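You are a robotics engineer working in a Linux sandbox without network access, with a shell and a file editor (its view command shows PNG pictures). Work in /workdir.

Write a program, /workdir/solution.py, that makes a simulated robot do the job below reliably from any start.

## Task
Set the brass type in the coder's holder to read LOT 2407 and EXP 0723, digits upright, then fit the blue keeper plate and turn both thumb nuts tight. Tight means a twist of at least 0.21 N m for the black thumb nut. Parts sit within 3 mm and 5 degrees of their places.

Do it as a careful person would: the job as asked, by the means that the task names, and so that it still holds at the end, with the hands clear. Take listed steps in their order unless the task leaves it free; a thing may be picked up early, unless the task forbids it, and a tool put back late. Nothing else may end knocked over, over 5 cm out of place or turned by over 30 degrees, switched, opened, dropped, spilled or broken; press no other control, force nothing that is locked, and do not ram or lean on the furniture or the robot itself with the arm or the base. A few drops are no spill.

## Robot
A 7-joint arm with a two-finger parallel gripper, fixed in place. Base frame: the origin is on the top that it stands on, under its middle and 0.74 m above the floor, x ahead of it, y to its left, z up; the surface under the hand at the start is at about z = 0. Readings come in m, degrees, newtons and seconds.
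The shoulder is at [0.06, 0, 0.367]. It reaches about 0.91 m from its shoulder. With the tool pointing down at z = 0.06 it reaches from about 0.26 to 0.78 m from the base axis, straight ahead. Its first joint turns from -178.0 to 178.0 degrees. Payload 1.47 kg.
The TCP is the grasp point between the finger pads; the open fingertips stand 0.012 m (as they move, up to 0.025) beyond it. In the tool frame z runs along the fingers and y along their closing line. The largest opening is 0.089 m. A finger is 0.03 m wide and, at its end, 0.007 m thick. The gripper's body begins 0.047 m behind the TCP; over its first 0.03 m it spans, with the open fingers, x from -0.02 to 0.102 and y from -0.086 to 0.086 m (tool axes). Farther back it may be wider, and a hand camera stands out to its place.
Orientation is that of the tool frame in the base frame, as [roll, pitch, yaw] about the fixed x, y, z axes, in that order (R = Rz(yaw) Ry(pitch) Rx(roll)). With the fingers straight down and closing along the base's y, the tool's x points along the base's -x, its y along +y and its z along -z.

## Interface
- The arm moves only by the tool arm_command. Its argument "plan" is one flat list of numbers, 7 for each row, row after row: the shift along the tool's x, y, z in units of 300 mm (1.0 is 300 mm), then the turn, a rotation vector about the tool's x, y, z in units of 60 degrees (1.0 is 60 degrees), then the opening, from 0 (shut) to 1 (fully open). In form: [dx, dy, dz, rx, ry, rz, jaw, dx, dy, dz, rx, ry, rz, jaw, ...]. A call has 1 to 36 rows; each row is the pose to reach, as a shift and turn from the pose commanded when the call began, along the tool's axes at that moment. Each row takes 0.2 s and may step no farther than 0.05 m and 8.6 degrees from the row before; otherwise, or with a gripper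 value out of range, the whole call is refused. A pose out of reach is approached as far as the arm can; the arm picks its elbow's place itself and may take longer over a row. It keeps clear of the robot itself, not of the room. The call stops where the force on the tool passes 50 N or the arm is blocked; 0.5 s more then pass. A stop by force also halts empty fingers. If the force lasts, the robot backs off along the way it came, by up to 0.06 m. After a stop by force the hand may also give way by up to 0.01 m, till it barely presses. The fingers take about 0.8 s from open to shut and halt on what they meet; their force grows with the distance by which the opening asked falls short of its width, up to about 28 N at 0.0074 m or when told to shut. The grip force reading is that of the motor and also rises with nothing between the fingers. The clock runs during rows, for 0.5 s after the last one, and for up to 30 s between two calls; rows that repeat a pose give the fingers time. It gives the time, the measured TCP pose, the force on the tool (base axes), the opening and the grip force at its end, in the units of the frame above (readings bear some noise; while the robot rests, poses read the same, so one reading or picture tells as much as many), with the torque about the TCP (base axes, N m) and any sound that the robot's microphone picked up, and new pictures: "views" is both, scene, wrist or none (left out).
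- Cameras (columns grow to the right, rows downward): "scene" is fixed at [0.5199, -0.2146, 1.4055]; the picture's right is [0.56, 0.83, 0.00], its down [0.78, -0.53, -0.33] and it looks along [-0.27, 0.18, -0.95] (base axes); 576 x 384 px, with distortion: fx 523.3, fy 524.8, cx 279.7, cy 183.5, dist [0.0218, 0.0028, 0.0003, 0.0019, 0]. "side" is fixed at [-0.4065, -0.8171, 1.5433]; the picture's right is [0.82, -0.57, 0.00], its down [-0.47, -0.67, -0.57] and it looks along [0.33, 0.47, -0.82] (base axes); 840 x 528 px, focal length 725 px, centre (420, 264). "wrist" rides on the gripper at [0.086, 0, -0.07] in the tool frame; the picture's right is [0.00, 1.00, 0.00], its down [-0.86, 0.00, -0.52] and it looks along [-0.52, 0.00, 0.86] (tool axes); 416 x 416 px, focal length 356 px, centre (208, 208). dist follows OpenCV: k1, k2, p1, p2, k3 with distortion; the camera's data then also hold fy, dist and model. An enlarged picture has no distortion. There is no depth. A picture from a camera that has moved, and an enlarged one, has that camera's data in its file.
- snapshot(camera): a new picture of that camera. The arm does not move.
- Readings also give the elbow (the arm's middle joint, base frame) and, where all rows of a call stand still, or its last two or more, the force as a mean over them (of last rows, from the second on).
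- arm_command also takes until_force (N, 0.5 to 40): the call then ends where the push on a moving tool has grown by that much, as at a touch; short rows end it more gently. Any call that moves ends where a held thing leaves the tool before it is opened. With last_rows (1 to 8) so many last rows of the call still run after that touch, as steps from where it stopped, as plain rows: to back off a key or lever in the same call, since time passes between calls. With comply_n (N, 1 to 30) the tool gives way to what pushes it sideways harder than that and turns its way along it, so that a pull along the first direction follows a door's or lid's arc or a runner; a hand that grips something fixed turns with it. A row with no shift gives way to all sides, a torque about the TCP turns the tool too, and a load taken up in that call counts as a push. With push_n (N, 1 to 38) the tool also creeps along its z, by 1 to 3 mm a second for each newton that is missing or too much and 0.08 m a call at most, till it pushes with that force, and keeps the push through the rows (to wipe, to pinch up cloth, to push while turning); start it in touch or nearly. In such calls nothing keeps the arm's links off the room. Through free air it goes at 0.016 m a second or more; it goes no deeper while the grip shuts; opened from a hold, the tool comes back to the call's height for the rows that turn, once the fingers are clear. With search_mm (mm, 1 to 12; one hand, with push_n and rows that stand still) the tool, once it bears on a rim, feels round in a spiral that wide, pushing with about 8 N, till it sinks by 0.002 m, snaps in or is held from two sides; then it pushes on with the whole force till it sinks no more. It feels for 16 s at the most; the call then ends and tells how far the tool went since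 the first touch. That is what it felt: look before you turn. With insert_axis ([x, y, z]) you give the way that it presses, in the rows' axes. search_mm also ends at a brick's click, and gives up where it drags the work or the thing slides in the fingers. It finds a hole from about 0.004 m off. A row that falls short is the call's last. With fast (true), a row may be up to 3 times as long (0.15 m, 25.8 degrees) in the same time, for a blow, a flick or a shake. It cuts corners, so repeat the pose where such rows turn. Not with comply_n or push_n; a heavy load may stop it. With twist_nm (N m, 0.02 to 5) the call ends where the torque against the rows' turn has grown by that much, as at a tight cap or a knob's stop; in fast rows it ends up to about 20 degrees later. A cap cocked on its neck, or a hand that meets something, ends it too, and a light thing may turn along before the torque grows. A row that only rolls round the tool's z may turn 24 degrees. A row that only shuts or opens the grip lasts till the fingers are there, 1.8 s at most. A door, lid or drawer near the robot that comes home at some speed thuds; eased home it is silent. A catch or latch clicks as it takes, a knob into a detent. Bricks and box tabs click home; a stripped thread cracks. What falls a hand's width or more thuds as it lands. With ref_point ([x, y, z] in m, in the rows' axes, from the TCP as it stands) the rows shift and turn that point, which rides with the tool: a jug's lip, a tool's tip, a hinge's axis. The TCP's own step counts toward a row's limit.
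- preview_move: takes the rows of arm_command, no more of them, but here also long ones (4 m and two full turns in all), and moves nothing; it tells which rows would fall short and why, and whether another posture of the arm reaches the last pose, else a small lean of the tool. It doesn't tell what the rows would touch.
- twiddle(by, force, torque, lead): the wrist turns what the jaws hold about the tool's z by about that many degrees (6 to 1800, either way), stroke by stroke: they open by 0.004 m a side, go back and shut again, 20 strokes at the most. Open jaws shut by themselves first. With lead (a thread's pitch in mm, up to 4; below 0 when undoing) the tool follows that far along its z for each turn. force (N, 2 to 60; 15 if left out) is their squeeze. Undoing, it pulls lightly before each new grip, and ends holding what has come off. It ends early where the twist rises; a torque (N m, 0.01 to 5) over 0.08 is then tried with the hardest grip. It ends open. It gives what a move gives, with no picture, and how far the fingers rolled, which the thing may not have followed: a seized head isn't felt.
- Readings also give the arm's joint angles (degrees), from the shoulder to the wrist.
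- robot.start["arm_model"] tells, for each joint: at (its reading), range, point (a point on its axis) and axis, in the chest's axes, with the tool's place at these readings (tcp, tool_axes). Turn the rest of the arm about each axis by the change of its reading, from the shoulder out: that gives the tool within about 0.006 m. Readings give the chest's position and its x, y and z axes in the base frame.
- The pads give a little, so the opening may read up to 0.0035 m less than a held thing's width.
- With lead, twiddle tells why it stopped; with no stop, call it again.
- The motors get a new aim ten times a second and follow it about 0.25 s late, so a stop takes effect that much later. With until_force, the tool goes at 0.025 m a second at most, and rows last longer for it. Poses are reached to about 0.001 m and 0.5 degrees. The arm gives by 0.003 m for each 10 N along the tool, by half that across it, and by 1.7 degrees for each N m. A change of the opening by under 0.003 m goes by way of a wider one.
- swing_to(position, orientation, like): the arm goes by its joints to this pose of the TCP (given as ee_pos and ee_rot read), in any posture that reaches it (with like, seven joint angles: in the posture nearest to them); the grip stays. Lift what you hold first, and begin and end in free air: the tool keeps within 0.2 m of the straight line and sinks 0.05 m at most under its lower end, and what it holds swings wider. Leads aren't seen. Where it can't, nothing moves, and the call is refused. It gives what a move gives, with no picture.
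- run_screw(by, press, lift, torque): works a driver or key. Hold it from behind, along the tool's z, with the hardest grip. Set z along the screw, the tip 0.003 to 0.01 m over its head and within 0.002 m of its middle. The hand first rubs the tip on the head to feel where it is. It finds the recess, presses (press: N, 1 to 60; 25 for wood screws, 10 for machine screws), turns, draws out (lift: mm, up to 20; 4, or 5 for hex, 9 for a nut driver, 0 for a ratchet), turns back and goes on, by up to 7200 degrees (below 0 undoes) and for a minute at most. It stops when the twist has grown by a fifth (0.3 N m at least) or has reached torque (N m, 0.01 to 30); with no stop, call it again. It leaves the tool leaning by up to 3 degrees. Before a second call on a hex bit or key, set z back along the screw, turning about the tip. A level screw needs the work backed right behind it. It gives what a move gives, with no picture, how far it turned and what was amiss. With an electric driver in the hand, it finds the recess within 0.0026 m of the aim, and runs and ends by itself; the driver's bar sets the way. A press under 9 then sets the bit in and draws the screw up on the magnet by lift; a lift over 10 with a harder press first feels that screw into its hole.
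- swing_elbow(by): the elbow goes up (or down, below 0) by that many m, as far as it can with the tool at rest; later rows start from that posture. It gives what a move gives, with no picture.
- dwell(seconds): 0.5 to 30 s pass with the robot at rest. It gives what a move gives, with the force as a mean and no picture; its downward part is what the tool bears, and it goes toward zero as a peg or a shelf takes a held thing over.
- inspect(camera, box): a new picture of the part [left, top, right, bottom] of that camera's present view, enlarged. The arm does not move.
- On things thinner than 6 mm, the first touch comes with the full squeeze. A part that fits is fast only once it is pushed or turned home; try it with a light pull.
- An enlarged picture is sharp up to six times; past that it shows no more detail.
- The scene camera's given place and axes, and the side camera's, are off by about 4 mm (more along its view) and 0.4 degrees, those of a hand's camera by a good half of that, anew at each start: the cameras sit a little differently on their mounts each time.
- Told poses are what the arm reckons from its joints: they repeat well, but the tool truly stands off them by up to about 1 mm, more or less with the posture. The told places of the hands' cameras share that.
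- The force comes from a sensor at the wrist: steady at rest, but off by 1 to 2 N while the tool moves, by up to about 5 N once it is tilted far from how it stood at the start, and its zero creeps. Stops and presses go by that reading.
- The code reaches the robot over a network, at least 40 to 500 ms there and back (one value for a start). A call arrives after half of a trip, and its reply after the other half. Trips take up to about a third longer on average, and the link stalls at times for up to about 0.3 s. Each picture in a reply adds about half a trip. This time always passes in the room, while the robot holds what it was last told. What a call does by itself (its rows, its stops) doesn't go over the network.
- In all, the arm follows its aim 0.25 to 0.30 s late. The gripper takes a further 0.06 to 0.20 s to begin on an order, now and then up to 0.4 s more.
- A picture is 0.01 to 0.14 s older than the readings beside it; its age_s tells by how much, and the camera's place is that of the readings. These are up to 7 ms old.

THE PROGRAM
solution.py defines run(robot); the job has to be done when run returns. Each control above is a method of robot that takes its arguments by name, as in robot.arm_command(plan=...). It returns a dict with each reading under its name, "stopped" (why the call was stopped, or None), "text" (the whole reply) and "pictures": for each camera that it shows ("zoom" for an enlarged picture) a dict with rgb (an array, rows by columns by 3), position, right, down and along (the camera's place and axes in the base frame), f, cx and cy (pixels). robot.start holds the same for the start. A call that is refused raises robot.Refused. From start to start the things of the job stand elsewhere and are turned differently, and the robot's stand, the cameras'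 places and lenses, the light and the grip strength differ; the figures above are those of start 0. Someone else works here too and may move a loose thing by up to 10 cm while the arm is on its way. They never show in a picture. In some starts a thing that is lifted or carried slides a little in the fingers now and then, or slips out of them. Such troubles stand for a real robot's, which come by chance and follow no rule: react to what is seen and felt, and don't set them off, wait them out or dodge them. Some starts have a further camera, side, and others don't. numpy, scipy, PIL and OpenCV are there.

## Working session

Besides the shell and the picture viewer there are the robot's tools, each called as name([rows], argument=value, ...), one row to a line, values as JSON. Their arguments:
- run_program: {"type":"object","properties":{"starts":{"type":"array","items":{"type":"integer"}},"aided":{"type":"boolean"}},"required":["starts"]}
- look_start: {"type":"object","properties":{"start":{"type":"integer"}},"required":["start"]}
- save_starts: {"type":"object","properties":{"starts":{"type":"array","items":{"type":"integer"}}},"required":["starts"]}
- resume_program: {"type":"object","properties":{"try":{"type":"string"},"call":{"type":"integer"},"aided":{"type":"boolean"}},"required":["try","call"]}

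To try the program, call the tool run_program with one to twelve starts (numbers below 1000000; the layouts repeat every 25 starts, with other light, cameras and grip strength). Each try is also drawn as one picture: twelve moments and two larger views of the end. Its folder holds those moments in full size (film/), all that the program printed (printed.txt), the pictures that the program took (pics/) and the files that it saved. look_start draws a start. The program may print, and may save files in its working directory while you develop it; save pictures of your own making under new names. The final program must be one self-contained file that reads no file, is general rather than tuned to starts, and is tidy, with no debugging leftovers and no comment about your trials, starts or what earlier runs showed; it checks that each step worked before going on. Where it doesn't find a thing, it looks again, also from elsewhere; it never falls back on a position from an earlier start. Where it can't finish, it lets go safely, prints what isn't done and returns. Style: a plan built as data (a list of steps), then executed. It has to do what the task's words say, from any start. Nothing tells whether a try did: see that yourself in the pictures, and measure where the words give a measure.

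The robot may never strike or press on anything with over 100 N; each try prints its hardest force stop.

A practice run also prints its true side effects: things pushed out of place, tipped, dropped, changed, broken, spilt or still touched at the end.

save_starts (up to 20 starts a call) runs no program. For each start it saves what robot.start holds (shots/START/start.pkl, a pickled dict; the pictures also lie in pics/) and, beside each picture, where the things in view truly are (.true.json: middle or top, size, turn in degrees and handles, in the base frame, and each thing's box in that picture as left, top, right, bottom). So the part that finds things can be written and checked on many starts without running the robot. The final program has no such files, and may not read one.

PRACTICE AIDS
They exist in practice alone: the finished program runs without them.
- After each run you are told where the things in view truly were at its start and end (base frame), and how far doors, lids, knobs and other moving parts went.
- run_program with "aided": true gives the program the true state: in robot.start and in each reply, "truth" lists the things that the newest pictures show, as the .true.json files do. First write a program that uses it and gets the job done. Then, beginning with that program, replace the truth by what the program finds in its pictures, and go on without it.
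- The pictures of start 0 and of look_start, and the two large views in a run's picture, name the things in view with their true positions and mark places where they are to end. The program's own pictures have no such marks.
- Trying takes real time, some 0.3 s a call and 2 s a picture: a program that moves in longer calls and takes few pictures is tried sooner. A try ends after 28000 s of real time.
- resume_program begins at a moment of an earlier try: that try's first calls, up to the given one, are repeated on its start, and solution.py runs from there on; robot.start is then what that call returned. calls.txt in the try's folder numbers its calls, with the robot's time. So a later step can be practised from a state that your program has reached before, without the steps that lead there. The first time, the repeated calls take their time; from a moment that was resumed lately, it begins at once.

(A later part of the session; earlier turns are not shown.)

```bash
cd /workdir; cat src/k_job.py; cat dev/trace.py; cat dev/cellof.py
```

```text
# ------------------------------------------------------------------ doing the job

Part = namedtuple("Part", "name kind digit seat")
ENTRY = {"type": BLOCK_TOP - POCKET_FLOOR, "plate": POCKET_FLOOR + TYPE_HEIGHT - BLOCK_TOP,
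         "nut": STUD_TOP - BLOCK_TOP - PLATE_THICKNESS}
SEARCH_WIDTHS_MM, MOST_STROKES = (2, 2, 3, 4), 26
SEAT_TOLERANCE = {"type": 0.008, "plate": 0.0045, "nut": 0.0045}
BEARING_TWIST, ENOUGH_TWIST, WANTED_TWIST = 0.15, 0.26, 0.34


class Job:
    """The actions that the steps of the plan are made of. Each checks its own result."""

    def __init__(self, robot):
        self.arm = Arm(robot)
        self.cell = Cell(self.arm)
        self.eyes = Eyes(self.cell)
        self.way_out = None
        self.fitted = {}

    def seats(self, part):
        return [self.cell.holder @ part.seat @ way for way in SAME_WAYS[part.kind]]

    def check_hold(self):
        """Make sure that the held thing is still between the fingers."""
        cell = self.cell
        if abs(self.arm.width - cell.grasp.width) > 0.0045:
            thing, cell.held = cell.held, None
            self.eyes.lose(thing, apply(self.arm.tool, cell.in_hand[:3, 3]))
            raise Setback(f"the {thing.kind} is not in the fingers")

    def lower(self, tool, force):
        """Go in from the hover till the tool stands at a pose or touches something; tells how far it fell short."""
        self.arm.slide(tool, stride=0.008, until_force=force)
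        return np.linalg.norm(tool[:3, 3] - self.arm.tool[:3, 3])

    def back_out(self):
        if self.way_out is not None:
            self.arm.slide(self.way_out, stride=0.015)
            self.way_out = None

    def release(self):
        self.arm.grip(self.cell.grasp.width + SPARE_OPENING)
        self.cell.held = None

    def take(self, thing, move):
        """Pick a thing up; tells whether it did, or whether a closer look calls for a new plan."""
        arm, cell = self.arm, self.cell
        arm.grip(move.grasp.width + SPARE_OPENING)
        cell.travel(move.taking.hover, move.taking.joints)
        found = self.eyes.confirm(thing)
        if not found or found.digit != thing.digit:
            return False
        turned = found.frame @ turn("z", yaw_of(inverse(found.frame) @ move.taking.frame))
        frames = [turned] if found.kind == "nut" else found.ways(found.frame)
        frame = min(frames, key=lambda frame: difference(frame, move.taking.frame)[1])
        reach = cell.reach(found, frame, move.grasp, cell.obstacles(but=found))
        if not reach or np.any(np.greater(difference(reach.hover, arm.tool), (0.015, 12))):
            return False
        self.way_out = reach.hover
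        with cell.trying(move.taking.joints):
            arm.slide(reach.hover)
            arm.slide(nudge_toward(reach.tool, reach.hover, 0.03))
            arm.settle(nudge_toward(reach.tool, reach.hover, 0.03))
            if self.lower(reach.tool, 7) > 0.003:
                raise Setback(f"the hand did not get down to the {thing.kind}")
        arm.grip(0)
        cell.held, cell.grasp = found, move.grasp
        self.check_hold()
        self.back_out()
        self.check_hold()
        return True

    def set_down(self, frames):
        """Leave the held thing on the bench at one of the poses."""
        cell, thing = self.cell, self.cell.held
        for reach in cell.reaches(thing, frames, cell.grasp)[:1]:
            cell.travel(reach.hover, reach.joints)
            self.way_out = reach.hover
            self.arm.slide(nudge_toward(reach.tool, reach.hover, 0.02))
            self.lower(raised(reach.tool, -0.004), 3)
            self.check_hold()
            self.release()
            thing.frame = reach.frame
            self.back_out()
            self.eyes.confirm(thing)
            return
        raise Setback(f"there is no place to leave the {thing.kind}")

    def fetch(self, part):
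        """Get a part into the hand, held so that it can go into its seat."""
        for _ in range(8):
            thing = self.eyes.find(part.kind, part.digit)
            move = Errand(self.cell, thing, self.seats(part)).plan()
            if not move:
                for place in (self.cell.holder[:3, 3], thing.middle):
                    self.eyes.review(place)
                raise Setback(f"the {part.kind} is out of the hand's reach")
            if self.take(thing, move):
                if move.aside is None:
                    return
                self.set_down([move.aside])
        raise Setback(f"the {part.kind} could not be taken")

    def measure_grasp(self):
        """See how the held thing really sits in the fingers."""
        cell = self.cell
        frame, digit = self.eyes.measure(cell.held.kind, self.arm.tool @ cell.in_hand, slack=0.3)
        if frame is None or digit != cell.held.digit:
            raise Setback(f"the {cell.held.kind} does not sit in the fingers as it should")
        cell.grasp = cell.grasp._replace(tool=inverse(frame) @ self.arm.tool)

    def bring(self, part):
        """Carry the held part over its seat; gives the seat as it will lie in it, in the holder's frame."""
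        cell = self.cell
        for reach in cell.reaches(cell.held, self.seats(part), cell.grasp, seating=True)[:1]:
            cell.travel(reach.hover, reach.joints)
            self.way_out = reach.hover
            return inverse(cell.holder) @ reach.frame
        raise Setback(f"the {part.kind} cannot be brought to its seat")

    def height_over(self, seat):
        return (inverse(seat) @ self.arm.tool @ self.cell.in_hand)[2, 3]

    def press_in(self, seat, depth, force):
        """Line the held thing up over a seat and lower it to a depth below its entry, or till it touches."""
        arm, cell = self.arm, self.cell
        self.measure_grasp()
        if not cell.reach(cell.held, seat, cell.grasp, cell.obstacles(), seating=True, least=0.0003):
            raise Setback(f"the {cell.held.kind} has slid too far in the fingers")
        entry = raised(seat, ENTRY[cell.held.kind] + 0.003) @ cell.grasp.tool
        arm.slide(entry, stride=0.01, until_force=15)
        arm.settle(entry, cell.in_hand[:3, 3])
        arm.slide(raised(arm.tool, -0.003 - depth), stride=0.002, until_force=force)
        self.check_hold()

    def leave(self, part, frame):
        """Let go of the held thing in its seat."""
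        self.fitted[part.name] = self.cell.held
        self.cell.held.frame, self.cell.held.placed = frame, True
        self.release()

    def in_seat(self, part):
        thing = self.fitted.get(part.name)
        return thing if thing and thing.placed else None

    def check_seat(self, part, highest=0.0):
        """Make sure by eye that a part sits in its seat or up to a height above it; gives its pose as seen."""
        thing = self.fitted[part.name]
        for _ in itertools.chain([None], self.eyes.circle(thing.middle)):
            frame, digit = self.eyes.measure(part.kind, thing.frame)
            if frame is not None and digit == part.digit:
                level = np.clip(frame[2, 3], part.seat[2, 3], part.seat[2, 3] + highest)
                distance, angle = difference(frame, raised(thing.frame, level - thing.frame[2, 3]))
                if distance < SEAT_TOLERANCE[part.kind] and angle < 7:
                    return frame
        thing.placed = False
        self.eyes.lose(thing, thing.middle)
        raise Setback(f"{part.name} does not show in its seat")

    def survey(self):
        self.eyes.survey()

    def bring_out(self, *parts):
        """Move hemmed-in type to free places while the holder is still empty."""
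        for part in parts:
            for thing in self.cell.loose(part.kind):
                wanted = thing.digit == part.digit and thing in self.cell.things
                move = wanted and Errand(self.cell, thing, self.seats(part)).plan()
                if move and move.aside is not None and self.take(thing, move):
                    self.set_down([move.aside])

    def fit(self, part):
        """Put a piece of type or the plate into its seat, feeling round for it if it meets a rim."""
        arm, cell, entry = self.arm, self.cell, ENTRY[part.kind]
        self.fetch(part)
        seat = self.bring(part)
        if part.kind == "type":
            self.eyes.measure_holder()
        seat = cell.holder @ seat
        for width in SEARCH_WIDTHS_MM:
            self.press_in(seat, entry + 0.002, 6)
            if entry / 2 < self.height_over(seat) < entry + 0.003:
                arm.rows([np.eye(4)] * 2, push_n=8, search_mm=width, insert_axis=(-arm.tool[2, :3]).tolist())
            if self.height_over(seat) < entry / 2:
                break
            arm.slide(raised(arm.tool, 0.008), stride=0.003)
        else:
            raise Setback(f"{part.name} does not go in")
        arm.slide(raised(arm.tool, -max(self.height_over(seat), 0)), stride=0.002, until_force=6)
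        self.leave(part, seat)
        self.back_out()
        self.check_seat(part)

    def proofread(self, *parts):
        """Read the whole text once more; a piece that is not right is set afresh."""
        for part in parts:
            if not self.in_seat(part):
                self.fit(part)
        if not self.cell.look_at(apply(self.cell.holder, 0.05 * UP), distances=(0.24, 0.3, 0.38)):
            raise Setback("the text cannot be seen")
        for part in parts:
            self.check_seat(part)

    def stroke(self, middle, **options):
        """Turn the gripped nut down its thread, about a point; tells whether nothing stopped it."""
        tool = self.arm.tool
        steps = [inverse(tool) @ flat(*middle - THREAD_PITCH * angle / 360 * UP, -angle) @ pose(-middle) @ tool
                 for angle in np.linspace(0, STROKE, 17)[1:]]
        return not self.arm.rows(steps, **options)["stopped"]

    def start_nut(self, part):
        """Put a nut on its stud and give it the first stroke."""
        arm, cell = self.arm, self.cell
        self.fetch(part)
        seat = cell.holder @ self.bring(part)
        self.press_in(seat, 0.004, 3)
        if abs(self.height_over(seat) - ENTRY["nut"]) > 0.003:
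            raise Setback(f"{part.name} did not meet its stud")
        self.stroke((arm.tool @ cell.in_hand)[:3, 3])
        self.check_hold()
        self.leave(part, raised(seat, ENTRY["nut"] - 0.001))
        self.back_out()

    def wrench(self, zero):
        """Turn the gripped nut on in small steps till the wrist feels the wanted twist; gives the most it felt."""
        twists = [0.0]
        while twists[-1] < WANTED_TWIST and len(twists) <= STROKE / 4:
            self.arm.rows([turn("z", 1.5), turn("z", 3)])
            twists.append(self.arm.twist - zero)
        return max(twists)

    def tighten(self, part):
        """Run a nut down its stud, stroke by stroke, till it bears on the plate, then wrench it tight."""
        arm, cell = self.arm, self.cell
        if not self.in_seat(part):
            self.start_nut(part)
        nut, grasp = self.in_seat(part), next(grasp for grasp in GRASPS["nut"] if grasp.final)
        reach = next(iter(cell.reaches(nut, self.seats(part), grasp, seating=True)), None)
        if not reach:
            raise Setback(f"there is no room to turn {part.name}")
        seen, floor = self.check_seat(part, ENTRY["nut"]), part.seat[2, 3]
        arm.grip(grasp.width + SPARE_OPENING)
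        cell.travel(reach.hover, reach.joints)
        nut.frame = flat(*seen[:2, 3], np.clip(seen[2, 3], floor, floor + ENTRY["nut"]), yaw_of(reach.frame))
        bearing = tight = False
        for _ in range(MOST_STROKES):
            start = nut.frame @ grasp.tool
            self.way_out = raised(start, HOVER)
            with cell.trying(reach.joints):
                arm.slide(start, stride=0.01)
                arm.settle(start)
                if difference(start, arm.tool)[0] > 0.003:
                    raise Setback(f"the hand did not get down to {part.name}")
            zero = arm.twist
            arm.grip(0)
            if bearing:
                bearing, tight = False, self.wrench(zero) > ENOUGH_TWIST
            else:
                bearing = not self.stroke(arm.tool[:3, 3], twist_nm=BEARING_TWIST)
                nut.frame[2, 3] = max(floor, nut.frame[2, 3] - THREAD_PITCH * STROKE / 360)
            arm.grip(grasp.width + SPARE_OPENING)
            if tight:
                break
        self.way_out = raised(arm.tool, HOVER)
        self.back_out()
        if self.check_seat(part, ENTRY["nut"])[2, 3] > floor + 0.003 or not tight:
            raise Setback(f"{part.name} does not come tight")

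    def withdraw(self):
        self.arm.slide(raised(self.arm.tool, 0.05))

    def recover(self):
        """Come away from a setback with an empty hand."""
        cell = self.cell
        if cell.held:
            with contextlib.suppress(Setback):
                self.check_hold()
        if not cell.held and self.way_out is not None and self.arm.opening == 0:
            self.arm.grip(self.arm.width + SPARE_OPENING)
        self.back_out()
        if cell.held:
            self.set_down([frame for frames in cell.free_places(cell.held, np.eye(4)) for frame in frames])

    def let_go(self):
        """Give up: leave what is held on a free place, or else gently on whatever lies below it."""
        with contextlib.suppress(Setback):
            self.recover()
        if self.cell.held:
            with contextlib.suppress(Setback):
                self.way_out = self.arm.tool
                self.lower(raised(self.arm.tool, -self.height_over(np.eye(4))), 3)
                self.release()
                self.back_out()


# ------------------------------------------------------------------ the plan

Step = namedtuple("Step", "name action parts")
LOT, EXP = "2407", "0723"
PLACES = [f"place {place} of {row}" for row in ("LOT", "EXP") for place in (1, 2, 3, 4)]
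TYPE = [Part(f"the {digit} in {place}", "type", digit, pocket) for digit, place, pocket in zip(LOT + EXP, PLACES, POCKETS)]
PLATE = Part("the keeper plate", "plate", None, shift(z=BLOCK_TOP))
NUTS = [Part(f"the {side} thumb nut", "nut", None, shift(x, 0, BLOCK_TOP + PLATE_THICKNESS))
        for side, x in (("left", -STUD_OFFSET), ("right", STUD_OFFSET))]
TRIES = 7

PLAN = [
    Step("find the holder and the parts", Job.survey, []),
    Step("bring out hemmed-in type", Job.bring_out, TYPE),
    *[Step(f"set {part.name}", Job.fit, [part]) for part in TYPE],
    Step("read the text over", Job.proofread, TYPE),
    Step(f"fit {PLATE.name}", Job.fit, [PLATE]),
    *[Step(f"tighten {part.name}", Job.tighten, [part]) for part in NUTS],
    Step("take the hand clear", Job.withdraw, []),
]


def carry_out(job, step):
    """Try a step till it has worked; tells whether it did."""
    for _ in range(TRIES):
        try:
            job.recover()
            step.action(job, *step.parts)
            return True
        except Setback as setback:
            print(f"Setback ({step.name}): {setback}")
    return False


def run(robot):
    job = Job(robot)
    for index, step in enumerate(PLAN):
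        if not carry_out(job, step):
            job.let_go()
            print("Not done:", "; ".join(left.name for left in PLAN[index:]))
            return
    print(f"Done: the holder reads LOT {LOT} and EXP {EXP}, the plate is on and both nuts are tight.")


# ---- TRACE (dev only)
import time as _time, traceback as _tb, pickle as _pk
np.set_printoptions(precision=1, suppress=True, linewidth=200)
_J = {'t': 0, 'pics': [], 'job': None, 'truth': {}}
def _mm(v): return (np.asarray(v) * 1e3).round(1)
def _f(F): return 'None' if F is None else f"{_mm(F[:3,3])} y{yaw_of(F):.1f} l{lean_of(F):.1f}"
def _rel(A, B):
    D = inverse(A) @ B
    return f"{_mm(D[:3,3])} r{Rotation.from_matrix(D[:3,:3]).as_rotvec(degrees=True).round(1)}"
_LOG = []
def _say(*a): _LOG.append(' '.join(map(str, (f"{_J['t']:.0f}s #{_J.get('n',0)}", *a))))
_print = print
def print(*a, **k): _say('>>', *a); _print(*a, **k)
def _wrap(cls, name, after=None, before=None):
    old = getattr(cls, name)
    def new(self, *a, **k):
        b = before(self, *a, **k) if before else None
        r = old(self, *a, **k)
        if after: after(self, r, b, *a, **k)
        return r
    setattr(cls, name, new)
def _note(s, r, b, *a):
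    _J['t'] = r.get('time_s', 0); _J['last'] = r
_wrap(Arm, 'note', _note)
def _call(s, r, b, control, **k):
    extra = [l for l in r['text'].split('\n') if l.split(':')[0] in ('sound', 'sounds', 'heard') or 'short' in l]
    if control == 'twiddle' or 'search_mm' in k or (r['stopped'] and 'as much as was asked' not in r['stopped'] and 'torque grew' not in r['stopped']) or extra:
        _say('CALL', control, 'search' * ('search_mm' in k), (r['stopped'] or '')[:60], [e[-95:] for e in extra], 'F', r['ft_force'], r['torque'], 'w', r['gripper_width'], r.get('fingers rolled'), _f(s.tool), s.joints.round().astype(int))
    if control == 'swing_to':
        d = np.abs(s.joints - k['like']).max()
        if d > 8: _say('swing off by', round(d), np.round(k['like']), s.joints.round())
_wrap(Arm, 'call', lambda *a, **k: _call(*a, **k))
_ocall = Arm.call
def _call2(s, control, **k):
    _J['n'] = _J.get('n', 0) + 1
    try: return _ocall(s, control, **k)
    except Setback as e:
        _say('RAISED', str(e)[:150], control, s.joints.round(), _f(s.tool), np.round(k.get('like', 0)), _mm(k.get('position', 0))); raise
Arm.call = _call2
def _shoot(s, r, b, *a):
    _J['n'] = _J.get('n', 0) + 1
    _J['pics'].append(dict(rgb=r.rgb.astype(np.uint8), f=r.focal, cx=r.middle[0], cy=r.middle[1], tool=r.tool, mount=r.mount, screens=r.screens, n=_J['n'], width=s.width))
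_wrap(Arm, 'shoot', _shoot)
_wrap(Eyes, 'calibrate', lambda s, r, b: _say('calibrated', _f(s.cell.holder), 'mount', _rel(b, s.arm.mount)), lambda s: s.arm.mount)
_wrap(Eyes, 'survey', lambda s, r, b: _say('things', '; '.join(f"{t.kind[0]}{t.digit or ''} {(t.middle[:2]*1e3).round().astype(int)}" + (' lying' if lean_of(t.frame) > 20 else '') + '?' * (not t.sure) for t in s.cell.things), 'pics', len(_J['pics'])))
_wrap(Eyes, 'confirm', lambda s, r, b, t: _say('confirm', t.kind, t.digit, (f'{r.digit} {_rel(b, r.frame)}' if r else 'GONE')), lambda s, t: t.frame)
_wrap(Eyes, 'measure', lambda s, r, b, kind, F, **k: _say('  measure', kind, r[1], _rel(F, r[0]) if r[0] is not None else 'FAILED', 'pic', len(_J['pics']) - 1))
_wrap(Eyes, 'measure_holder', lambda s, r, b: _say('  holder', _rel(b, s.cell.holder)), lambda s: s.cell.holder)
_wrap(Eyes, 'review', lambda s, r, b, p, **k: _say('review', _mm(p), [(t.kind[0] + '?' * (not t.sure), t.digit, round(lean_of(t.frame))) for t in s.cell.loose('type', 'nut', 'plate') if np.linalg.norm(t.middle - p) < .15]))
_wrap(Job, 'take', lambda s, r, b, t, m: _say('took', t.kind, t.digit, r, (round(lean_of(m.grasp.tool)), 'aside' * (m.aside is not None), 'awk', m.taking.awkward), 'w', s.arm.width, 'q5', round(s.arm.joints[4])))
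_wrap(Job, 'press_in', lambda s, r, b, seat, *a: _say('  pressed', _rel(seat, s.arm.tool @ s.cell.in_hand), 'F', _J['last']['ft_force'], _J['last']['torque'], 'q5', round(s.arm.joints[4])))
_wrap(Eyes, 'study', lambda s, r, b, t: _say('study', t.kind, _mm(t.middle), [(u.kind[0] + '?' * (not u.sure), u.digit, _mm(u.middle), u.frame[2, :3].round(2).tolist()) for u in s.cell.loose('type', 'nut') if np.linalg.norm(u.middle - t.middle) < .03], 'pic', len(_J['pics']) - 1))
_wrap(Job, 'wrench', lambda s, r, b, z: _say('  wrench', round(r, 2), 'zero', z, _J['last']['torque'], _J['last']['grip_force']))
_wrap(Job, 'stroke', lambda s, r, b, *a, **k: _say('  stroke', r, _J['last']['torque'], _J['last']['ft_force'], _mm(s.arm.tool[:3, 3]), s.arm.joints.round()))
_wrap(Errand, 'plan', lambda s, r, b: _time.process_time() - b > 5 and _say('slow plan', round(_time.process_time() - b), s.tolerated), lambda s: _time.process_time())
_oi = Job.__init__
def _init(s, robot): _oi(s, robot); _J['job'] = s
Job.__init__ = _init
_oc = carry_out
def carry_out(job, step):
    _say('==', step.name)
    _J.setdefault('states', []).append((step.name, _J.get('n', 0), copy.deepcopy(job.cell.things), job.arm.mount))
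    for nm, t in job.fitted.items(): t.name = nm
    _J['states'][-1] = (step.name, _J.get('n', 0), copy.deepcopy(job.cell.things), job.arm.mount)
    return _oc(job, step)
_run = run
def run(robot):
    t0 = _time.time()
    try: _run(robot)
    except Exception: print(_tb.format_exc()[-1500:])
    print('end; real', round(_time.time() - t0), 'cpu', round(_time.process_time()), 'pics', len(_J['pics']))
    open('trace.txt', 'w').write('\n'.join(_LOG) + '\n')
    _pk.dump(dict(pics=_J['pics'], states=[(a, n, [vars(t) for t in T], m) for a, n, T, m in _J.get('states', [])]), open('log.pkl', 'wb'))
exec(open('/workdir/dev/vis.py').read())
class R:
    def __init__(s,n): s.start=pickle.load(open(f'/workdir/shots/{n%25}/start.pkl','rb'))
def job_of(run,step=-1):
    L=pickle.load(open(f'/workdir/runs/{run}/log.pkl','rb'));name,n,T,m=L['states'][step]
    job=Job(R(int(run.split('start')[1])));job.arm.mount=m
    for t in T:
        t.update(kind='type',sure=False) if t['kind']=='clutter' else 0;th=Thing(t['kind'],t['frame'],t['digit']);vars(th).update(t);job.cell.things.append(th)
        if 'name' in t: job.fitted[t['name']]=th
    return job
```

```bash
cd /workdir; cat src/g_small.py; cat dev/mkstate.py dev/s.py dev/vis.py
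```

```text
# ------------------------------------------------------------------ reading and measuring

FONT = """
    ......... ......... ......... ......... ......... ...+..... ......... ......... ......... .........
    ..+###+.. ....##... ..+###+.. ..####+.. ...####.. .+#####.. ..+###+.. .+#####.. ..+###+.. ...+##...
    ..#####.. ..+###... ..#####.. .+#####.. ...####.. .+#####.. ..#####.. .+#####+. ..#####.. ..#####..
    .+##.##.. ..+###... .+##.##+. .+##.##.. ...####.. .+#+..... .+##.##+. ....+##.. .+##.##.. ..##+##+.
    .+#+.##+. ....##... .+##.##+. ..+..##.. ..+#+##.. .+##++... .+#+.+#+. ....+##.. .+#+.##.. .+##.+#+.
    .+#+.##+. ....##... .+#+.##+. ....+##.. ..##+##.. .+#####.. .+#+..... ....##+.. .+##.##.. .+##.+#+.
    .+#+.##+. ....##... .....##.. ....##+.. ..#+.##.. .+##+##.. .+####+.. ....##... ..#####.. .+##.##+.
    .+#+.##+. ....##... ....+##.. ....###.. ..#+.##.. ..++.##+. .+#####.. ...+##... ..#####.. ..#####+.
    .+#+.##+. ....##... ...+##... .....##.. .+#..##.. .....##+. .+##.##+. ...##+... .+##.##+. ..+####+.
    .+#+.##+. ....##... ...##+... .+#+.##+. .##++##.. .+#+.##+. .+#+.##+. ...##.... .+#+.##+. .....+#+.
    .+##.##+. ....##... ..+##.... .+#+.##.. .######+. .+#+.##+. .+#+.##+. ..+##.... .+#+.##+. .+#+.+#+.
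    .+##+##.. ....##... ..##+.... .+##+##.. .+#####+. .+##+##.. .+##+##.. ..+##.... .+##+##+. .+##.##+.
    ..#####.. ....##... .+#####+. ..#####.. .....##.. .+#####.. ..#####.. ..##+.... ..#####.. ..#####..
    ...##+... ....##... .+#####+. ..+###... .....##.. ..+###... ...##+... ..##+.... ..+###... ..+###+..
    ......... ......... ......... ......... ......... ......... ......... ......... ......... .........
"""
GLYPHS = np.array([".+#".index(c) for c in "".join(FONT.split())], float).reshape(15, 10, 9).swapaxes(0, 1)
GLYPH_POINTS = np.array([((column - 4) * 0.0007, 0.00529 - row * 0.00062, 0)
                         for row in range(15) for column in range(9)])
LABEL_SIDE, BAR_OFFSET = 0.01208, 0.0049
LABEL_EDGES = np.vstack([rectangle(0, 0, 0, LABEL_SIDE, LABEL_SIDE, -1, 10),
                         rectangle(0, -BAR_OFFSET, 0, 0.0087, 0.0012, 1, 4)[1::2]])
FOOT_EDGES = rectangle(0, 0, 0.0002, 0.0136, 0.0196, 1, 12)
POCKET_EDGES = np.vstack([rectangle(*pocket[:2, 3], BLOCK_TOP, 0.0152, 0.0212, 1, 4) for pocket in POCKETS])
PLATE_EDGES = np.vstack([rectangle(0, 0, PLATE_THICKNESS, 0.176, 0.08, -1, 20)]
                        + [rectangle(0, y, PLATE_THICKNESS, 0.07, 0.0155, 1) for y in (-ROW_OFFSET, ROW_OFFSET)]
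                        + [circle(x, 0, PLATE_THICKNESS, 0.00475, 1, 10) for x in (-STUD_OFFSET, STUD_OFFSET)])
NUT_HOLE_EDGES = circle(0, 0, NUT_HEIGHT, 0.00435, 1, 32)
NUT_RIM_EDGES = circle(0, 0, NUT_HEIGHT, 0.01375, 1, 64)


def digit_match(picture, label):
    """The digit that a label at this pose shows, and how well it matches."""
    grids = np.array([GLYPH_POINTS * size + (x, y, 0) for size in (0.95, 1.0)
                      for x, y in itertools.product((-0.00025, 0, 0.00025), repeat=2)])
    ink = -sample(picture.grey, picture.project(apply(label, grids))).astype(float)
    if np.isnan(ink).any():
        return None, -1.0
    matches = np.array([likeness(ink, glyph.ravel())[0].max() for glyph in GLYPHS])
    return str(matches.argmax()), matches.max()


def read_labels(picture, point, normals, leeway):
    """Type whose top label shows, near a plane through the point: (digit, pose) for each.

    The red bar under a digit gives the label's place and its way up.
    """
    found = []
    for bar in blobs(picture.red > 0.2):
        guesses = []
        for normal in normals if len(bar) >= 10 else ():
            spread = picture.on_plane(bar, point, normal)
            middle = spread.mean(0)
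            sizes, axes = np.linalg.svd(spread - middle, full_matrices=False)[1:]
            if 0.006 < sizes[0] * np.sqrt(12 / len(bar)) < 0.012 and sizes[1] < 0.45 * sizes[0]:
                guesses += [pose(middle, np.column_stack([along, np.cross(normal, along), normal])) @ shift(y=BAR_OFFSET)
                            for along in (axes[0], -axes[0])]
        for guess in sorted(guesses, key=lambda label: -digit_match(picture, label)[1])[:2]:
            label, share = fit_edges([picture], "pale", LABEL_EDGES, guess, leeway, (0.0008, 0.0005, 0.0003))
            digit, match = digit_match(picture, label)
            if share > 0.75 and match > 0.83:
                found.append((digit, label @ shift(z=-TYPE_HEIGHT)))
                break
    return found


def turned_away(picture, edges, frame):
    """Which edges have the wall below them turned away from the camera."""
    outward = edges[:, 3:] @ frame[:3, :3].T
    return (unit(apply(frame, edges[:, :3]) - picture.eye) * outward).sum(1)


def fit_type(picture, frame, leeway, hiding):
    """The label and the near edge of the foot together tell how a piece of type leans."""
    edges = np.vstack([LABEL_EDGES + (0, 0, TYPE_HEIGHT, 0, 0, 0), FOOT_EDGES[turned_away(picture, FOOT_EDGES, frame) < -0.15]])
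    return fit_edges([picture], "pale", edges, frame, leeway, (0.0012, 0.0006, 0.0003), hiding)[0]


def fit_plate(picture, frame, leeway, reaches, hiding=NOTHING):
    """The plate's blue outline runs along its lower edge wherever a wall shows."""
    edges = PLATE_EDGES.copy()
    edges[turned_away(picture, edges, frame) > 0, 2] = 0
    hiding = np.concatenate([hiding, moved(frame, grown(SHAPES["plate"][1:], 0.001))])
    return fit_edges([picture], "blue", edges, frame, leeway, reaches, hiding)


def fit_nut(picture, frame, leeway):
    """The pose of a nut that has its black face up, from the hole and the far side of the rim."""
    def rings(frames, radii):
        points = np.vstack([circle(0, 0, NUT_HEIGHT, radius, 1, 12)[:, :3] for radius in radii])
        return sample(blurred(picture.grey, 2), picture.project(np.array([apply(frame, points) for frame in frames])))

    tries = [frame @ shift(x, y) for x, y in itertools.product(np.arange(-0.012, 0.0125, 0.001), repeat=2)]
    frame = tries[likeness(rings(tries, (0.002, 0.0033, 0.0056, 0.008)), np.repeat([0.0, 1.0], 24))[0].argmax()]
    frame, _ = fit_edges([picture], "grey", NUT_HOLE_EDGES, frame, leeway, (0.0015, 0.0006))
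    edges = np.vstack([NUT_HOLE_EDGES, NUT_RIM_EDGES[turned_away(picture, NUT_RIM_EDGES, frame) > 0.55]])
    frame, share = fit_edges([picture], "grey", edges, frame, leeway, (0.001, 0.0005, 0.0003))
    inner, outer = np.median(rings([frame], (0.0065, 0.0115)).reshape(2, -1), axis=1)
    return frame, share if 0.75 * outer < inner < 1.3 * outer else 0.0


def filled(picture, image, width):
    """The image with its low patches filled in, up to a width on the bench."""
    pixels = int(width * picture.scale(picture.on_plane(picture.size / 2, 0 * UP))) | 1
    return cv2.morphologyEx(image, cv2.MORPH_CLOSE, np.ones((pixels, pixels), np.uint8))


def brass_mask(picture):
    """Pixels that are warmer than their surroundings."""
    blue = blurred(picture.blue, 0.8)
    return (blue < filled(picture, blue, 0.03) - 0.1) & picture.clear


def black_mask(picture):
    """Pixels that are much darker than their surroundings and have no colour."""
    grey = blurred(picture.grey, 0.8)
    ground = filled(picture, -filled(picture, -grey, 0.018), 0.05)
    return (grey < 0.6 * ground) & ~blue_mask(picture) & ~brass_mask(picture) & picture.clear


def spots(picture, kind):
    """Places in a picture where there may be a piece of type or a nut."""
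    if kind == "type":
        mask = brass_mask(picture)
        warm = blurred(picture.blue, 0.6) < np.percentile(picture.blue[picture.clear], 20) - 0.05
        mask = ndimage.binary_propagation(mask & warm, mask=mask)
    else:
        mask = ndimage.binary_opening(black_mask(picture), np.ones((3, 3)))
    least, most = (0.00003, 0.003) if kind == "type" else (0.00025, 0.002)
    places = [(picture.on_plane(blob.mean(0), 0.018 * UP), len(blob)) for blob in blobs(mask)]
    return [place for place, area in places if least < area / picture.scale(place) ** 2 < most]


def resting(kind, rest, place, level):
    """The pose of a thing that rests on a level, with its middle at a place (x, y, yaw)."""
    points = corners(moved(rest, SHAPES[kind])).reshape(-1, 3)
    middle = (points.min(0) + points.max(0)) / 2
    return flat(*place[:2], level - points[:, 2].min(), place[2]) @ shift(*-middle[:2]) @ rest


class Outline:
    """What some pictures show of the brass of a piece of type, or the black of a nut, round a place."""

    PARTS = {"type": (SHAPES["type"], [box((-0.006, 0.006), (-0.006, 0.006), (0.035, TYPE_HEIGHT + 0.0002)),
                                       box((-0.006, 0.006), (-0.0072, -0.006), (0.021, 0.033))]),
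             "nut": (SHAPES["nut"][:4], SHAPES["nut"][4:])}
    STEPS = np.diag([0.002, 0.002, 0.002, 0.14, 0.14, 0.14])
    LEVEL_STEPS = STEPS[[0, 1, 5]]

    def __init__(self, pictures, kind, near):
        self.kind, self.views = kind, []
        grid = np.stack(np.meshgrid(*[np.linspace(-1, 1, 56)] * 2), -1).reshape(-1, 2)
        for picture in pictures:
            centre, radius = picture.project(near), 0.036 * picture.scale(near)
            mask = np.zeros(picture.grey.shape, np.float32)
            for blob in blobs((brass_mask if kind == "type" else black_mask)(picture)):
                where = tuple(blob.astype(int).T[::-1])
                warm = kind != "type" or np.percentile(picture.blue[where], 5) < -0.12
                if warm and np.linalg.norm(blob - centre, axis=1).min() < radius / 2:
                    mask[where] = picture.red[where] < 0.2
            pixels = centre + radius * grid
            seen = sample(np.where(picture.clear, blurred(mask, radius / 56), np.float32("nan")), pixels[None])[0]
            known = np.isfinite(seen)
            self.views.append((picture, pixels[known], picture.rays(pixels[known]), seen[known]))
        self.seen = np.concatenate([seen for *_, seen in self.views])

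    def drawn(self, frame):
        """What the pictures would show of the thing at a pose."""
        body, bright = (moved(frame, part) for part in self.PARTS[self.kind])
        return np.concatenate([ray_depths(picture.eye, rays, body) < ray_depths(picture.eye, rays, bright)
                               for picture, _, rays, _ in self.views])

    def overlap(self, frame):
        drawn = self.drawn(frame)
        return self.seen[drawn].sum() / max(np.maximum(self.seen, drawn).sum(), 1)

    def refine(self, frame, steps):
        """The pose near the given one that fits best, and its overlap."""
        best = self.overlap(frame)
        for size in (1, 1, 1, 0.5, 0.5, 0.25, 0.25):
            for step in np.vstack([steps, -steps]):
                middle = pose(Thing(self.kind, frame).middle)
                other = middle @ nudge(size * step) @ inverse(middle) @ frame
                best, frame = max((best, frame), (self.overlap(other), other), key=lambda pair: pair[0])
        return frame, best

    def fit(self, level):
        """Of all the ways that the thing may rest on a level, the one that fits best, and its overlap."""
        if self.seen.sum() < 20:
            return None, 0.0
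        ground = np.vstack([picture.on_plane(pixels, (level + 0.01) * UP) for picture, pixels, *_ in self.views])
        centre = np.average(ground, axis=0, weights=self.seen)
        frames = [resting(self.kind, rest, (*centre[:2], yaw), level) for rest in RESTS[self.kind] for yaw in range(0, 360, 20)]
        frames = [pose(centre - np.average(ground, axis=0, weights=self.drawn(frame) + 1e-6)) @ frame for frame in frames]
        frames.sort(key=self.overlap, reverse=True)
        return max((self.refine(frame, self.LEVEL_STEPS) for frame in frames[:8]), key=lambda result: result[1])
"mkstate RUN STEPINDEX [CALL]: writes dev/state.py; prints the call to resume at"
import pickle,sys,base64
L=pickle.load(open(f'/workdir/runs/{sys.argv[1]}/log.pkl','rb'));k=int(sys.argv[2])
S=[s for s in L['states']];name,n,T,m=S[k];print(name,'call',n)
T=[{a:(b.tolist() if hasattr(b,'tolist') else b) for a,b in t.items()} for t in T]
open('/workdir/dev/state.py','w').write(f'''
_T={T!r}
def _job(robot):
    r=robot.snapshot(camera="wrist");robot.start["pictures"]=r["pictures"]
    job=_Job(robot);job.arm.mount=np.array({m.tolist()!r});_J["n"]={int(sys.argv[3]) if len(sys.argv)>3 else n}+1
    for t in _T:
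        th=Thing(t["kind"],np.array(t["frame"]),t["digit"]);vars(th).update({{k:v for k,v in t.items() if k!="frame"}});job.cell.things.append(th)
        if 'name' in t: job.fitted[t['name']]=th
    return job
_Job=Job;Job=_job
PLAN=PLAN[[s.name for s in PLAN].index({name!r}):]
''')
exec(open('/workdir/dev/vis.py').read())
P,S=load(sys.argv[1]);I=[]
for a in sys.argv[2:]:
    I+=[i for i,p in enumerate(P) if p.n==int(a[1:])] if a[0]=='n' else (list(range(*map(int,a.split(':')))) if ':' in a else [int(a)])
show([P[i] for i in I],ncol=min(4,len(I)),h=330 if len(I)>3 else None)
import glob,pickle,json,sys,time
sys.path.insert(0,'/workdir');from tile import tile
exec(''.join(open(f).read() for f in sorted(glob.glob('/workdir/src/*.py'))))
np.set_printoptions(precision=4,suppress=True,linewidth=200)
M0=pose((0.0853,0,-0.07))@turn('xyz',(-31.13,0,90))
def loadlog(run,w=0.089):
    L=pickle.load(open(f'/workdir/runs/{run}/log.pkl','rb'));out=[]
    for p in L:
        if p['tag']=='arm':continue
        P=Picture(p,p['T'],M0,np.concatenate([moved(p['T'],hand_boxes(w)[:9]),STAND]));P.tag=p['tag'];P.truth=p['truth'];out.append(P)
    return out
def truths(n):
    S={}
    for f in glob.glob(f'/workdir/shots/{n}/pics/*.true.json'):
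        for t in json.load(open(f))['things']: S[(t['name'],tuple(t['centre']))]=t
    for f in glob.glob(f'/workdir/runs/007_start{n}/log.pkl'):
        for p in pickle.load(open(f,'rb')):
            for t in p['truth'] or []: S[(t['name'],tuple(t['centre']))]=t
    return list(S.values())
def ortho(P,frame,xs,ys):
    X=np.stack(np.broadcast_arrays(xs[None],ys[:,None],0.),-1);u=P.project(apply(frame,X))
    return np.dstack([sample(P.rgb[...,c].copy(),u) for c in range(3)]),u
def load(run):
    L=pickle.load(open(f'/workdir/runs/{run}/log.pkl','rb'));out=[]
    for p in L['pics']:
        P=Picture(p,p['tool'],p['mount'],p['screens']);P.n=p['n'];P.width=p['width'];out.append(P)
    return out,L['states']
def show(Ps,out='/workdir/pics/s.png',ncol=4,h=None,marks=None):
    ims=[]
    for k,P in enumerate(Ps):
        im=P.rgb.astype(np.uint8).copy()
        for u in (P.project(marks[k]) if marks and marks[k] is not None else ()): cv2.circle(im,tuple(np.round(u-.5).astype(int)),1,(0,255,0),-1)
        cv2.putText(im,f'#{P.n}',(4,16),0,.55,(255,0,0),2);ims.append(im)
    tile(ims,out,ncol,h)
```

```bash
cd /workdir; grep -n "==\|>>\|RAISED\|study\|review\|slow" runs/023_start13/trace.txt | tail -32 | cut -c1-260; echo; tail -30 runs/023_start15/trace.txt | cut -c1-260
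```

```text
109:607s #398 == tighten the right thumb nut
110:607s #398 slow plan 5 0
116:648s #426 RAISED the held thing slipped out of the fingers swing_to [  0.  10. -24. 159.   7.   3.  74.] [ 380.7 -168.5   98.8] y-103.8 l169.9 [-49.  15.  41. 156.  67. -10. -13.] [ 398.7 -115.1   97.2]
117:648s #426 >> Setback (tighten the right thumb nut): the held thing slipped out of the fingers
118:670s #438 study nut [ 351.2 -252.7   18. ] [('n', None, array([ 351.2, -252. ,   12. ]), [0.0, 0.0, -1.0])] pic 101
119:670s #438 review [ 384.7 -172.6   18. ] [('n', None, 180)]
121:683s #443 review [275.  149.5   1.3] []
123:698s #453 study nut [ 350.9 -252.3   18. ] [('n', None, array([ 351.2, -252.8,   12. ]), [0.0, 0.0, -1.0])] pic 109
124:698s #453 review [ 351.2 -252.    12. ] [('n', None, 180)]
125:698s #453 >> Setback (tighten the right thumb nut): the nut is out of the hand's reach
126:712s #457 review [275.  149.5   1.3] []
129:727s #467 study nut [ 351.3 -252.6   18. ] [('n', None, array([ 351. , -252.3,   12. ]), [0.0, 0.0, -1.0])] pic 117
130:727s #467 review [ 351.2 -252.8   12. ] [('n', None, 180)]
131:727s #467 >> Setback (tighten the right thumb nut): the nut is out of the hand's reach
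132:740s #472 review [275.  149.5   1.3] []
134:753s #482 study nut [ 351.  -251.8   18. ] [('n', None, array([ 350.9, -252.3,   12. ]), [0.0, 0.0, -1.0])] pic 125
135:753s #482 review [ 351.  -252.3   12. ] [('n', None, 180)]
136:753s #482 >> Setback (tighten the right thumb nut): the nut is out of the hand's reach
137:766s #486 review [275.  149.5   1.3] []
139:786s #497 study nut [ 351.1 -252.9   18. ] [('n', None, array([ 351.1, -252.4,   12. ]), [0.0, 0.0, -1.0])] pic 133
140:786s #497 review [ 350.9 -252.3   12. ] [('n', None, 180)]
141:786s #497 >> Setback (tighten the right thumb nut): the nut is out of the hand's reach
142:799s #502 review [275.  149.5   1.3] []
145:814s #512 study nut [ 351.1 -252.4   18. ] [('n', None, array([ 351.1, -252.3,   12. ]), [0.0, 0.0, -1.0])] pic 141
146:814s #512 review [ 351.1 -252.4   12. ] [('n', None, 180)]
147:814s #512 >> Setback (tighten the right thumb nut): the nut is out of the hand's reach
148:825s #516 review [275.  149.5   1.3] []
149:846s #527 study nut [ 351.6 -252.7   18. ] [('n', None, array([ 351.1, -252.2,   12. ]), [0.0, 0.0, -1.0])] pic 149
150:846s #527 review [ 351.1 -252.3   12. ] [('n', None, 180)]
151:846s #527 >> Setback (tighten the right thumb nut): the nut is out of the hand's reach
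152:846s #527 >> Not done: tighten the right thumb nut; take the hand clear
153:846s #527 >> end; real 938 cpu 105 pics 150

275s #214 study type [338.5 250.   18. ] [('t', None, array([338.8, 250.4,   7. ]), [1.0, 0.0, 0.0])] pic 82
275s #214 review [338.8 250.3   7. ] [('t', '5', 0), ('t', '3', 0), ('t', '1', 0), ('t', '2', 0), ('t', None, 90)]
275s #214 >> Setback (set the 7 in place 2 of EXP): the type is out of the hand's reach
282s #217 review [500.9 224.4   0.5] [('t', '3', 0)]
305s #230 study type [338.7 249.8  18. ] [('t', None, array([338.7, 250.4,   7. ]), [1.0, 0.0, 0.0])] pic 91
305s #230 review [338.8 250.4   7. ] [('t', '5', 0), ('t', '3', 0), ('t', '1', 0), ('t', '2', 0), ('t', None, 90)]
305s #230 >> Setback (set the 7 in place 2 of EXP): the type is out of the hand's reach
311s #233 review [500.9 224.4   0.5] [('t', '3', 0)]
335s #246 study type [337.8 249.9  18. ] [('t', None, array([338.7, 250.1,   7. ]), [1.0, 0.0, 0.0])] pic 100
335s #246 review [338.7 250.4   7. ] [('t', '5', 0), ('t', '3', 0), ('t', '1', 0), ('t', '2', 0), ('t', None, 90)]
335s #246 >> Setback (set the 7 in place 2 of EXP): the type is out of the hand's reach
340s #249 review [500.9 224.4   0.5] [('t', '3', 0)]
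363s #263 study type [338.7 250.3  18. ] [('t', None, array([338.8, 250.5,   7. ]), [1.0, 0.0, 0.0])] pic 110
363s #263 review [338.7 250.1   7. ] [('t', '5', 0), ('t', '3', 0), ('t', '1', 0), ('t', '2', 0), ('t', None, 90)]
363s #263 >> Setback (set the 7 in place 2 of EXP): the type is out of the hand's reach
368s #266 review [500.9 224.4   0.5] [('t', '3', 0)]
391s #279 study type [338.1 250.1  18. ] [('t', None, array([338.8, 250.4,   7. ]), [1.0, 0.0, 0.0])] pic 119
391s #279 review [338.8 250.5   7. ] [('t', '5', 0), ('t', '3', 0), ('t', '1', 0), ('t', '2', 0), ('t', None, 90)]
391s #279 >> Setback (set the 7 in place 2 of EXP): the type is out of the hand's reach
397s #282 review [500.9 224.4   0.5] [('t', '3', 0)]
408s #290 swing off by 9 [ 27.  -1.  20. 168.  16.  -8.  -9.] [ 35.  -1.  11. 168.  12.  -8.  -6.]
421s #296 study type [338.3 250.2  18. ] [('t', None, array([338.9, 250.2,   7. ]), [1.0, 0.0, 0.0])] pic 129
421s #296 review [338.8 250.4   7. ] [('t', '5', 0), ('t', '3', 0), ('t', '1', 0), ('t', '2', 0), ('t', None, 90)]
421s #296 >> Setback (set the 7 in place 2 of EXP): the type is out of the hand's reach
426s #299 review [500.9 224.4   0.5] [('t', '3', 0)]
449s #312 study type [339.3 249.4  18. ] [('t', None, array([338.8, 250.4,   7. ]), [1.0, 0.0, 0.0])] pic 138
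449s #312 review [338.9 250.2   7. ] [('t', '5', 0), ('t', '3', 0), ('t', '1', 0), ('t', '2', 0), ('t', None, 90)]
449s #312 >> Setback (set the 7 in place 2 of EXP): the type is out of the hand's reach
449s #312 >> Not done: set the 7 in place 2 of EXP; set the 2 in place 3 of EXP; set the 3 in place 4 of EXP; read the text over; fit the keeper plate; tighten the left thumb nut; tighten the right thumb nut; take the hand clear
449s #312 >> end; real 515 cpu 73 pics 139
```

```bash
cd /workdir; grep -n -B3 -A3 "FAILED\|does not sit" runs/023_start21/trace.txt | cut -c1-200 | head -50
```

```text
38-254s #174 confirm type 0 0 [ 0.2 -0.8  0. ] r[ 0.   0.  -0.1]
39-265s #181 took type 0 True (180, '', 'awk', np.int64(0)) w 0.014 q5 0
40-269s #184   holder [ 0.   0.1 -0.1] r[ 0. -0. -0.]
41:269s #185   measure type None FAILED pic 60
42:269s #185 >> Setback (set the 0 in place 1 of EXP): the type does not sit in the fingers as it should
43-282s #193 confirm type 0 0 [-1.7  0.9 -0. ] r[ 0.   0.  -0.6]
44-285s #197 confirm type 0 0 [-0.3  0.   0. ] r[0.  0.  0.3]
45-295s #203 took type 0 True (180, '', 'awk', np.int64(0)) w 0.014 q5 0
46-297s #205   holder [ 0.6  0.1 -0. ] r[ 0. -0. -0.]
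47:297s #206   measure type None FAILED pic 66
48:297s #206 >> Setback (set the 0 in place 1 of EXP): the type does not sit in the fingers as it should
49-310s #214 confirm type 0 0 [ 1.4 -0.3 -0. ] r[ 0.   0.  -0.2]
50-313s #218 confirm type 0 0 [0.1 0.5 0. ] r[0.  0.  0.2]
51-323s #224 took type 0 True (180, '', 'awk', np.int64(0)) w 0.014 q5 1
```

```bash
cd /workdir; for r in 21 23 24; do grep -n "FAILED" runs/023_start$r/trace.txt | cut -c1-120; done; python3 -W ignore dev/s.py 023_start21 60 66 72 57; cat src/e_picture.py
```

```text
41:269s #185   measure type None FAILED pic 60
47:297s #206   measure type None FAILED pic 66
46:286s #207   measure type None FAILED pic 70
43:267s #172   measure type None FAILED pic 59

# ------------------------------------------------------------------ pictures

class Picture:
    """A picture of the wrist camera, with the boxes that stood in its way."""

    def __init__(self, data, tool, mount, screens):
        self.rgb = data["rgb"].astype(np.float32)
        self.focal, self.middle = data["f"], np.array([data["cx"], data["cy"]])
        self.size = np.array(self.rgb.shape[1::-1])
        self.tool, self.mount, self.screens = tool, mount, screens

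    @property
    def frame(self):
        return self.tool @ self.mount

    @property
    def eye(self):
        return self.frame[:3, 3]

    @cached_property
    def grey(self):
        return self.rgb.mean(2)

    @cached_property
    def pale(self):
        """High on paper and low on brass, however brightly that shines."""
        return self.rgb[..., 2] - self.rgb[..., 0]

    @cached_property
    def blue(self):
        red, _, blue = cv2.split(self.rgb)
        return (blue - red) / (blue + red + 20)

    @cached_property
    def red(self):
        red, green, blue = cv2.split(cv2.GaussianBlur(self.rgb, (0, 0), 0.8))
        return (red - green - np.maximum(green - blue, 0)) / (red + 15)

    @cached_property
    def clear(self):
        """Which pixels nothing hides."""
        pixels = 4 * np.indices(self.size[::-1] // 4)[::-1].reshape(2, -1).T + 2
        free = np.isinf(ray_depths(self.eye, self.rays(pixels), grown(self.screens, 0.003)))
        free = ndimage.binary_erosion(free.reshape(self.size[::-1] // 4), border_value=1)
        return cv2.resize(free.astype(np.uint8), tuple(self.size), interpolation=cv2.INTER_NEAREST) > 0

    def behind(self, boxes):
        """The same picture with further boxes in its way."""
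        result = copy.copy(self)
        result.screens = np.concatenate([self.screens, boxes])
        vars(result).pop("clear", None)
        return result

    def project(self, points):
        local = apply(inverse(self.frame), points)
        return self.middle + self.focal * local[..., :2] / np.maximum(local[..., 2:], 1e-3)

    def rays(self, pixels):
        slopes = (pixels - self.middle) / self.focal
        return np.concatenate([slopes, np.ones_like(slopes[..., :1])], axis=-1) @ self.frame[:3, :3].T

    def on_plane(self, pixels, point, normal=UP):
        rays = self.rays(np.asarray(pixels, float))
        return self.eye + rays * ((point - self.eye) @ normal / (rays @ normal))[..., None]

    def scale(self, point):
        """Pixels per metre at a point."""
        return self.focal / ((point - self.eye) @ self.frame[:3, 2])

    def shows(self, points, border=0.0, also=()):
        points = np.atleast_2d(points)
        pixels = self.project(points)
        screens = np.concatenate([self.screens, np.reshape(also, (-1, 4, 4))])
        inside = ((pixels > border) & (pixels < self.size - border)).all(1)
        return inside & (ray_depths(self.eye, points - self.eye, screens) > 0.995)


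def sample(image, pixels):
    """Values of an image at rows of pixels; outside it they are not numbers."""
    places = np.clip(pixels - 0.5, -9, 9999).astype(np.float32)
    return np.vstack([cv2.remap(image, places[i:i + 30000], None, cv2.INTER_LINEAR, borderValue=np.nan)
                      for i in range(0, len(places), 30000)])


def blurred(image, sigma):
    return cv2.GaussianBlur(image, (0, 0), sigma)


def likeness(rows, wanted):
    """Correlation of each row with the wanted values, and the share of the row that is known."""
    known = np.isfinite(rows)
    count = known.sum(1) + 1e-9
    rows = np.where(known, rows, 0)
    mean, wanted_mean = rows.sum(1) / count, known @ wanted / count
    spread = ((rows ** 2).sum(1) / count - mean ** 2) * (known @ wanted ** 2 / count - wanted_mean ** 2)
    return (rows @ wanted / count - mean * wanted_mean) / np.sqrt(np.maximum(spread, 1e-9)), count / len(wanted)


def blobs(mask):
    """The pixels of each connected patch of a mask."""
    labels, _ = ndimage.label(mask, np.ones((3, 3)))
    return [np.stack(where[::-1], 1) + 0.5 for where in ndimage.value_indices(labels, ignore_value=0).values()]


# ------------------------------------------------------------------ fitting edges

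def rectangle(x, y, z, width, length, rise, count=6):
    """Edge points with their normals; the picture rises outward (1) or inward (-1) there."""
    spread = np.linspace(-0.36, 0.36, count)
    return np.array([row for side in (-1, 1) for t in spread for row in
                     ((x + side * width / 2, y + t * length, z, side * rise, 0, 0),
                      (x + t * width, y + side * length / 2, z, 0, side * rise, 0))])


def circle(x, y, z, radius, rise, count=24):
    return np.array([(x + radius * np.cos(a), y + radius * np.sin(a), z, rise * np.cos(a), rise * np.sin(a), 0)
                     for a in np.linspace(0, 2 * np.pi, count, endpoint=False)])


def trace(picture, image, edges, frame, reach, hiding):
    """Where the edges show: which of them were found, their pixels and the ways across them."""
    points, normals = apply(frame, edges[:, :3]), edges[:, 3:] @ frame[:3, :3].T
    pixels = picture.project(points)
    across = unit(picture.project(points + 1e-4 * np.cross(normals, frame[:3, 2])) - pixels)[:, ::-1] * (1, -1)
    span = ((picture.project(points + reach * normals) - pixels) * across).sum(1)
    step = across * (np.sign(span) * np.maximum(np.abs(span), 2.5) / 12)[:, None]
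    profile = sample(image, pixels[:, None] + np.arange(-16, 17)[:, None] * step[:, None])
    slope = ndimage.gaussian_filter1d(profile, 1.0, axis=1, order=1)[:, 3:-3]
    seen = np.isfinite(slope).all(1) & picture.shows(points, also=hiding)
    slope = np.nan_to_num(slope)
    peak = np.clip(slope.argmax(1), 1, 25)
    before, top, after = (slope[np.arange(len(peak)), peak + k] for k in (-1, 0, 1))
    offset = peak - 13 + np.clip(0.5 * (before - after) / (before - 2 * top + after - 1e-9), -1, 1)
    found = seen & (top >= np.maximum(before, after)) & (top > 0)
    if found.any():
        found &= top > 0.2 * np.median(top[found])
    return found, pixels + offset[:, None] * step, across, seen


def fit_edges(pictures, feature, edges, frame, leeway, reaches, hiding=(), mount_leeway=()):
    """The pose that lays the edges on the pictures, and the share of them that agree with it.

    leeway is the doubt about the first guess, along and about its axes. With mount_leeway
    the camera's place on the hand is fitted too.
    """
    images = [blurred(getattr(picture, feature), 0.8) for picture in pictures]
    mounts = [picture.mount for picture in pictures]
    doubt = np.concatenate([leeway, mount_leeway]).reshape(-1, 6) * np.repeat([1, np.pi / 180], 3)

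    def placed(values):
        steps = values.reshape(-1, 6) * doubt
        if len(steps) > 1:
            for picture, mount in zip(pictures, mounts):
                picture.mount = mount @ nudge(steps[1])
        return frame @ nudge(steps[0])

    def misses(values):
        points = apply(placed(values), edges[:, :3])
        return np.concatenate([((picture.project(points) - pixels) * across).sum(1)[found]
                               for picture, (found, pixels, across, _) in zip(pictures, traces)])

    values = np.zeros(doubt.size)
    for reach in reaches:
        current = placed(values)
        traces = [trace(picture, image, edges, current, reach, hiding) for picture, image in zip(pictures, images)]
        slack = max(0.7, 0.25 * reach * max(picture.scale(current[:3, 3]) for picture in pictures))
        weight = slack * np.sqrt(30 / len(edges))
        values = least_squares(lambda v: np.append(weight * np.arcsinh(misses(v) / slack), v), values, max_nfev=15).x
    agreeing = (np.abs(misses(values)) < 1.5 * slack).sum()
    return placed(values), agreeing / max(sum(seen.sum() for *_, seen in traces), len(edges) / 4)
```

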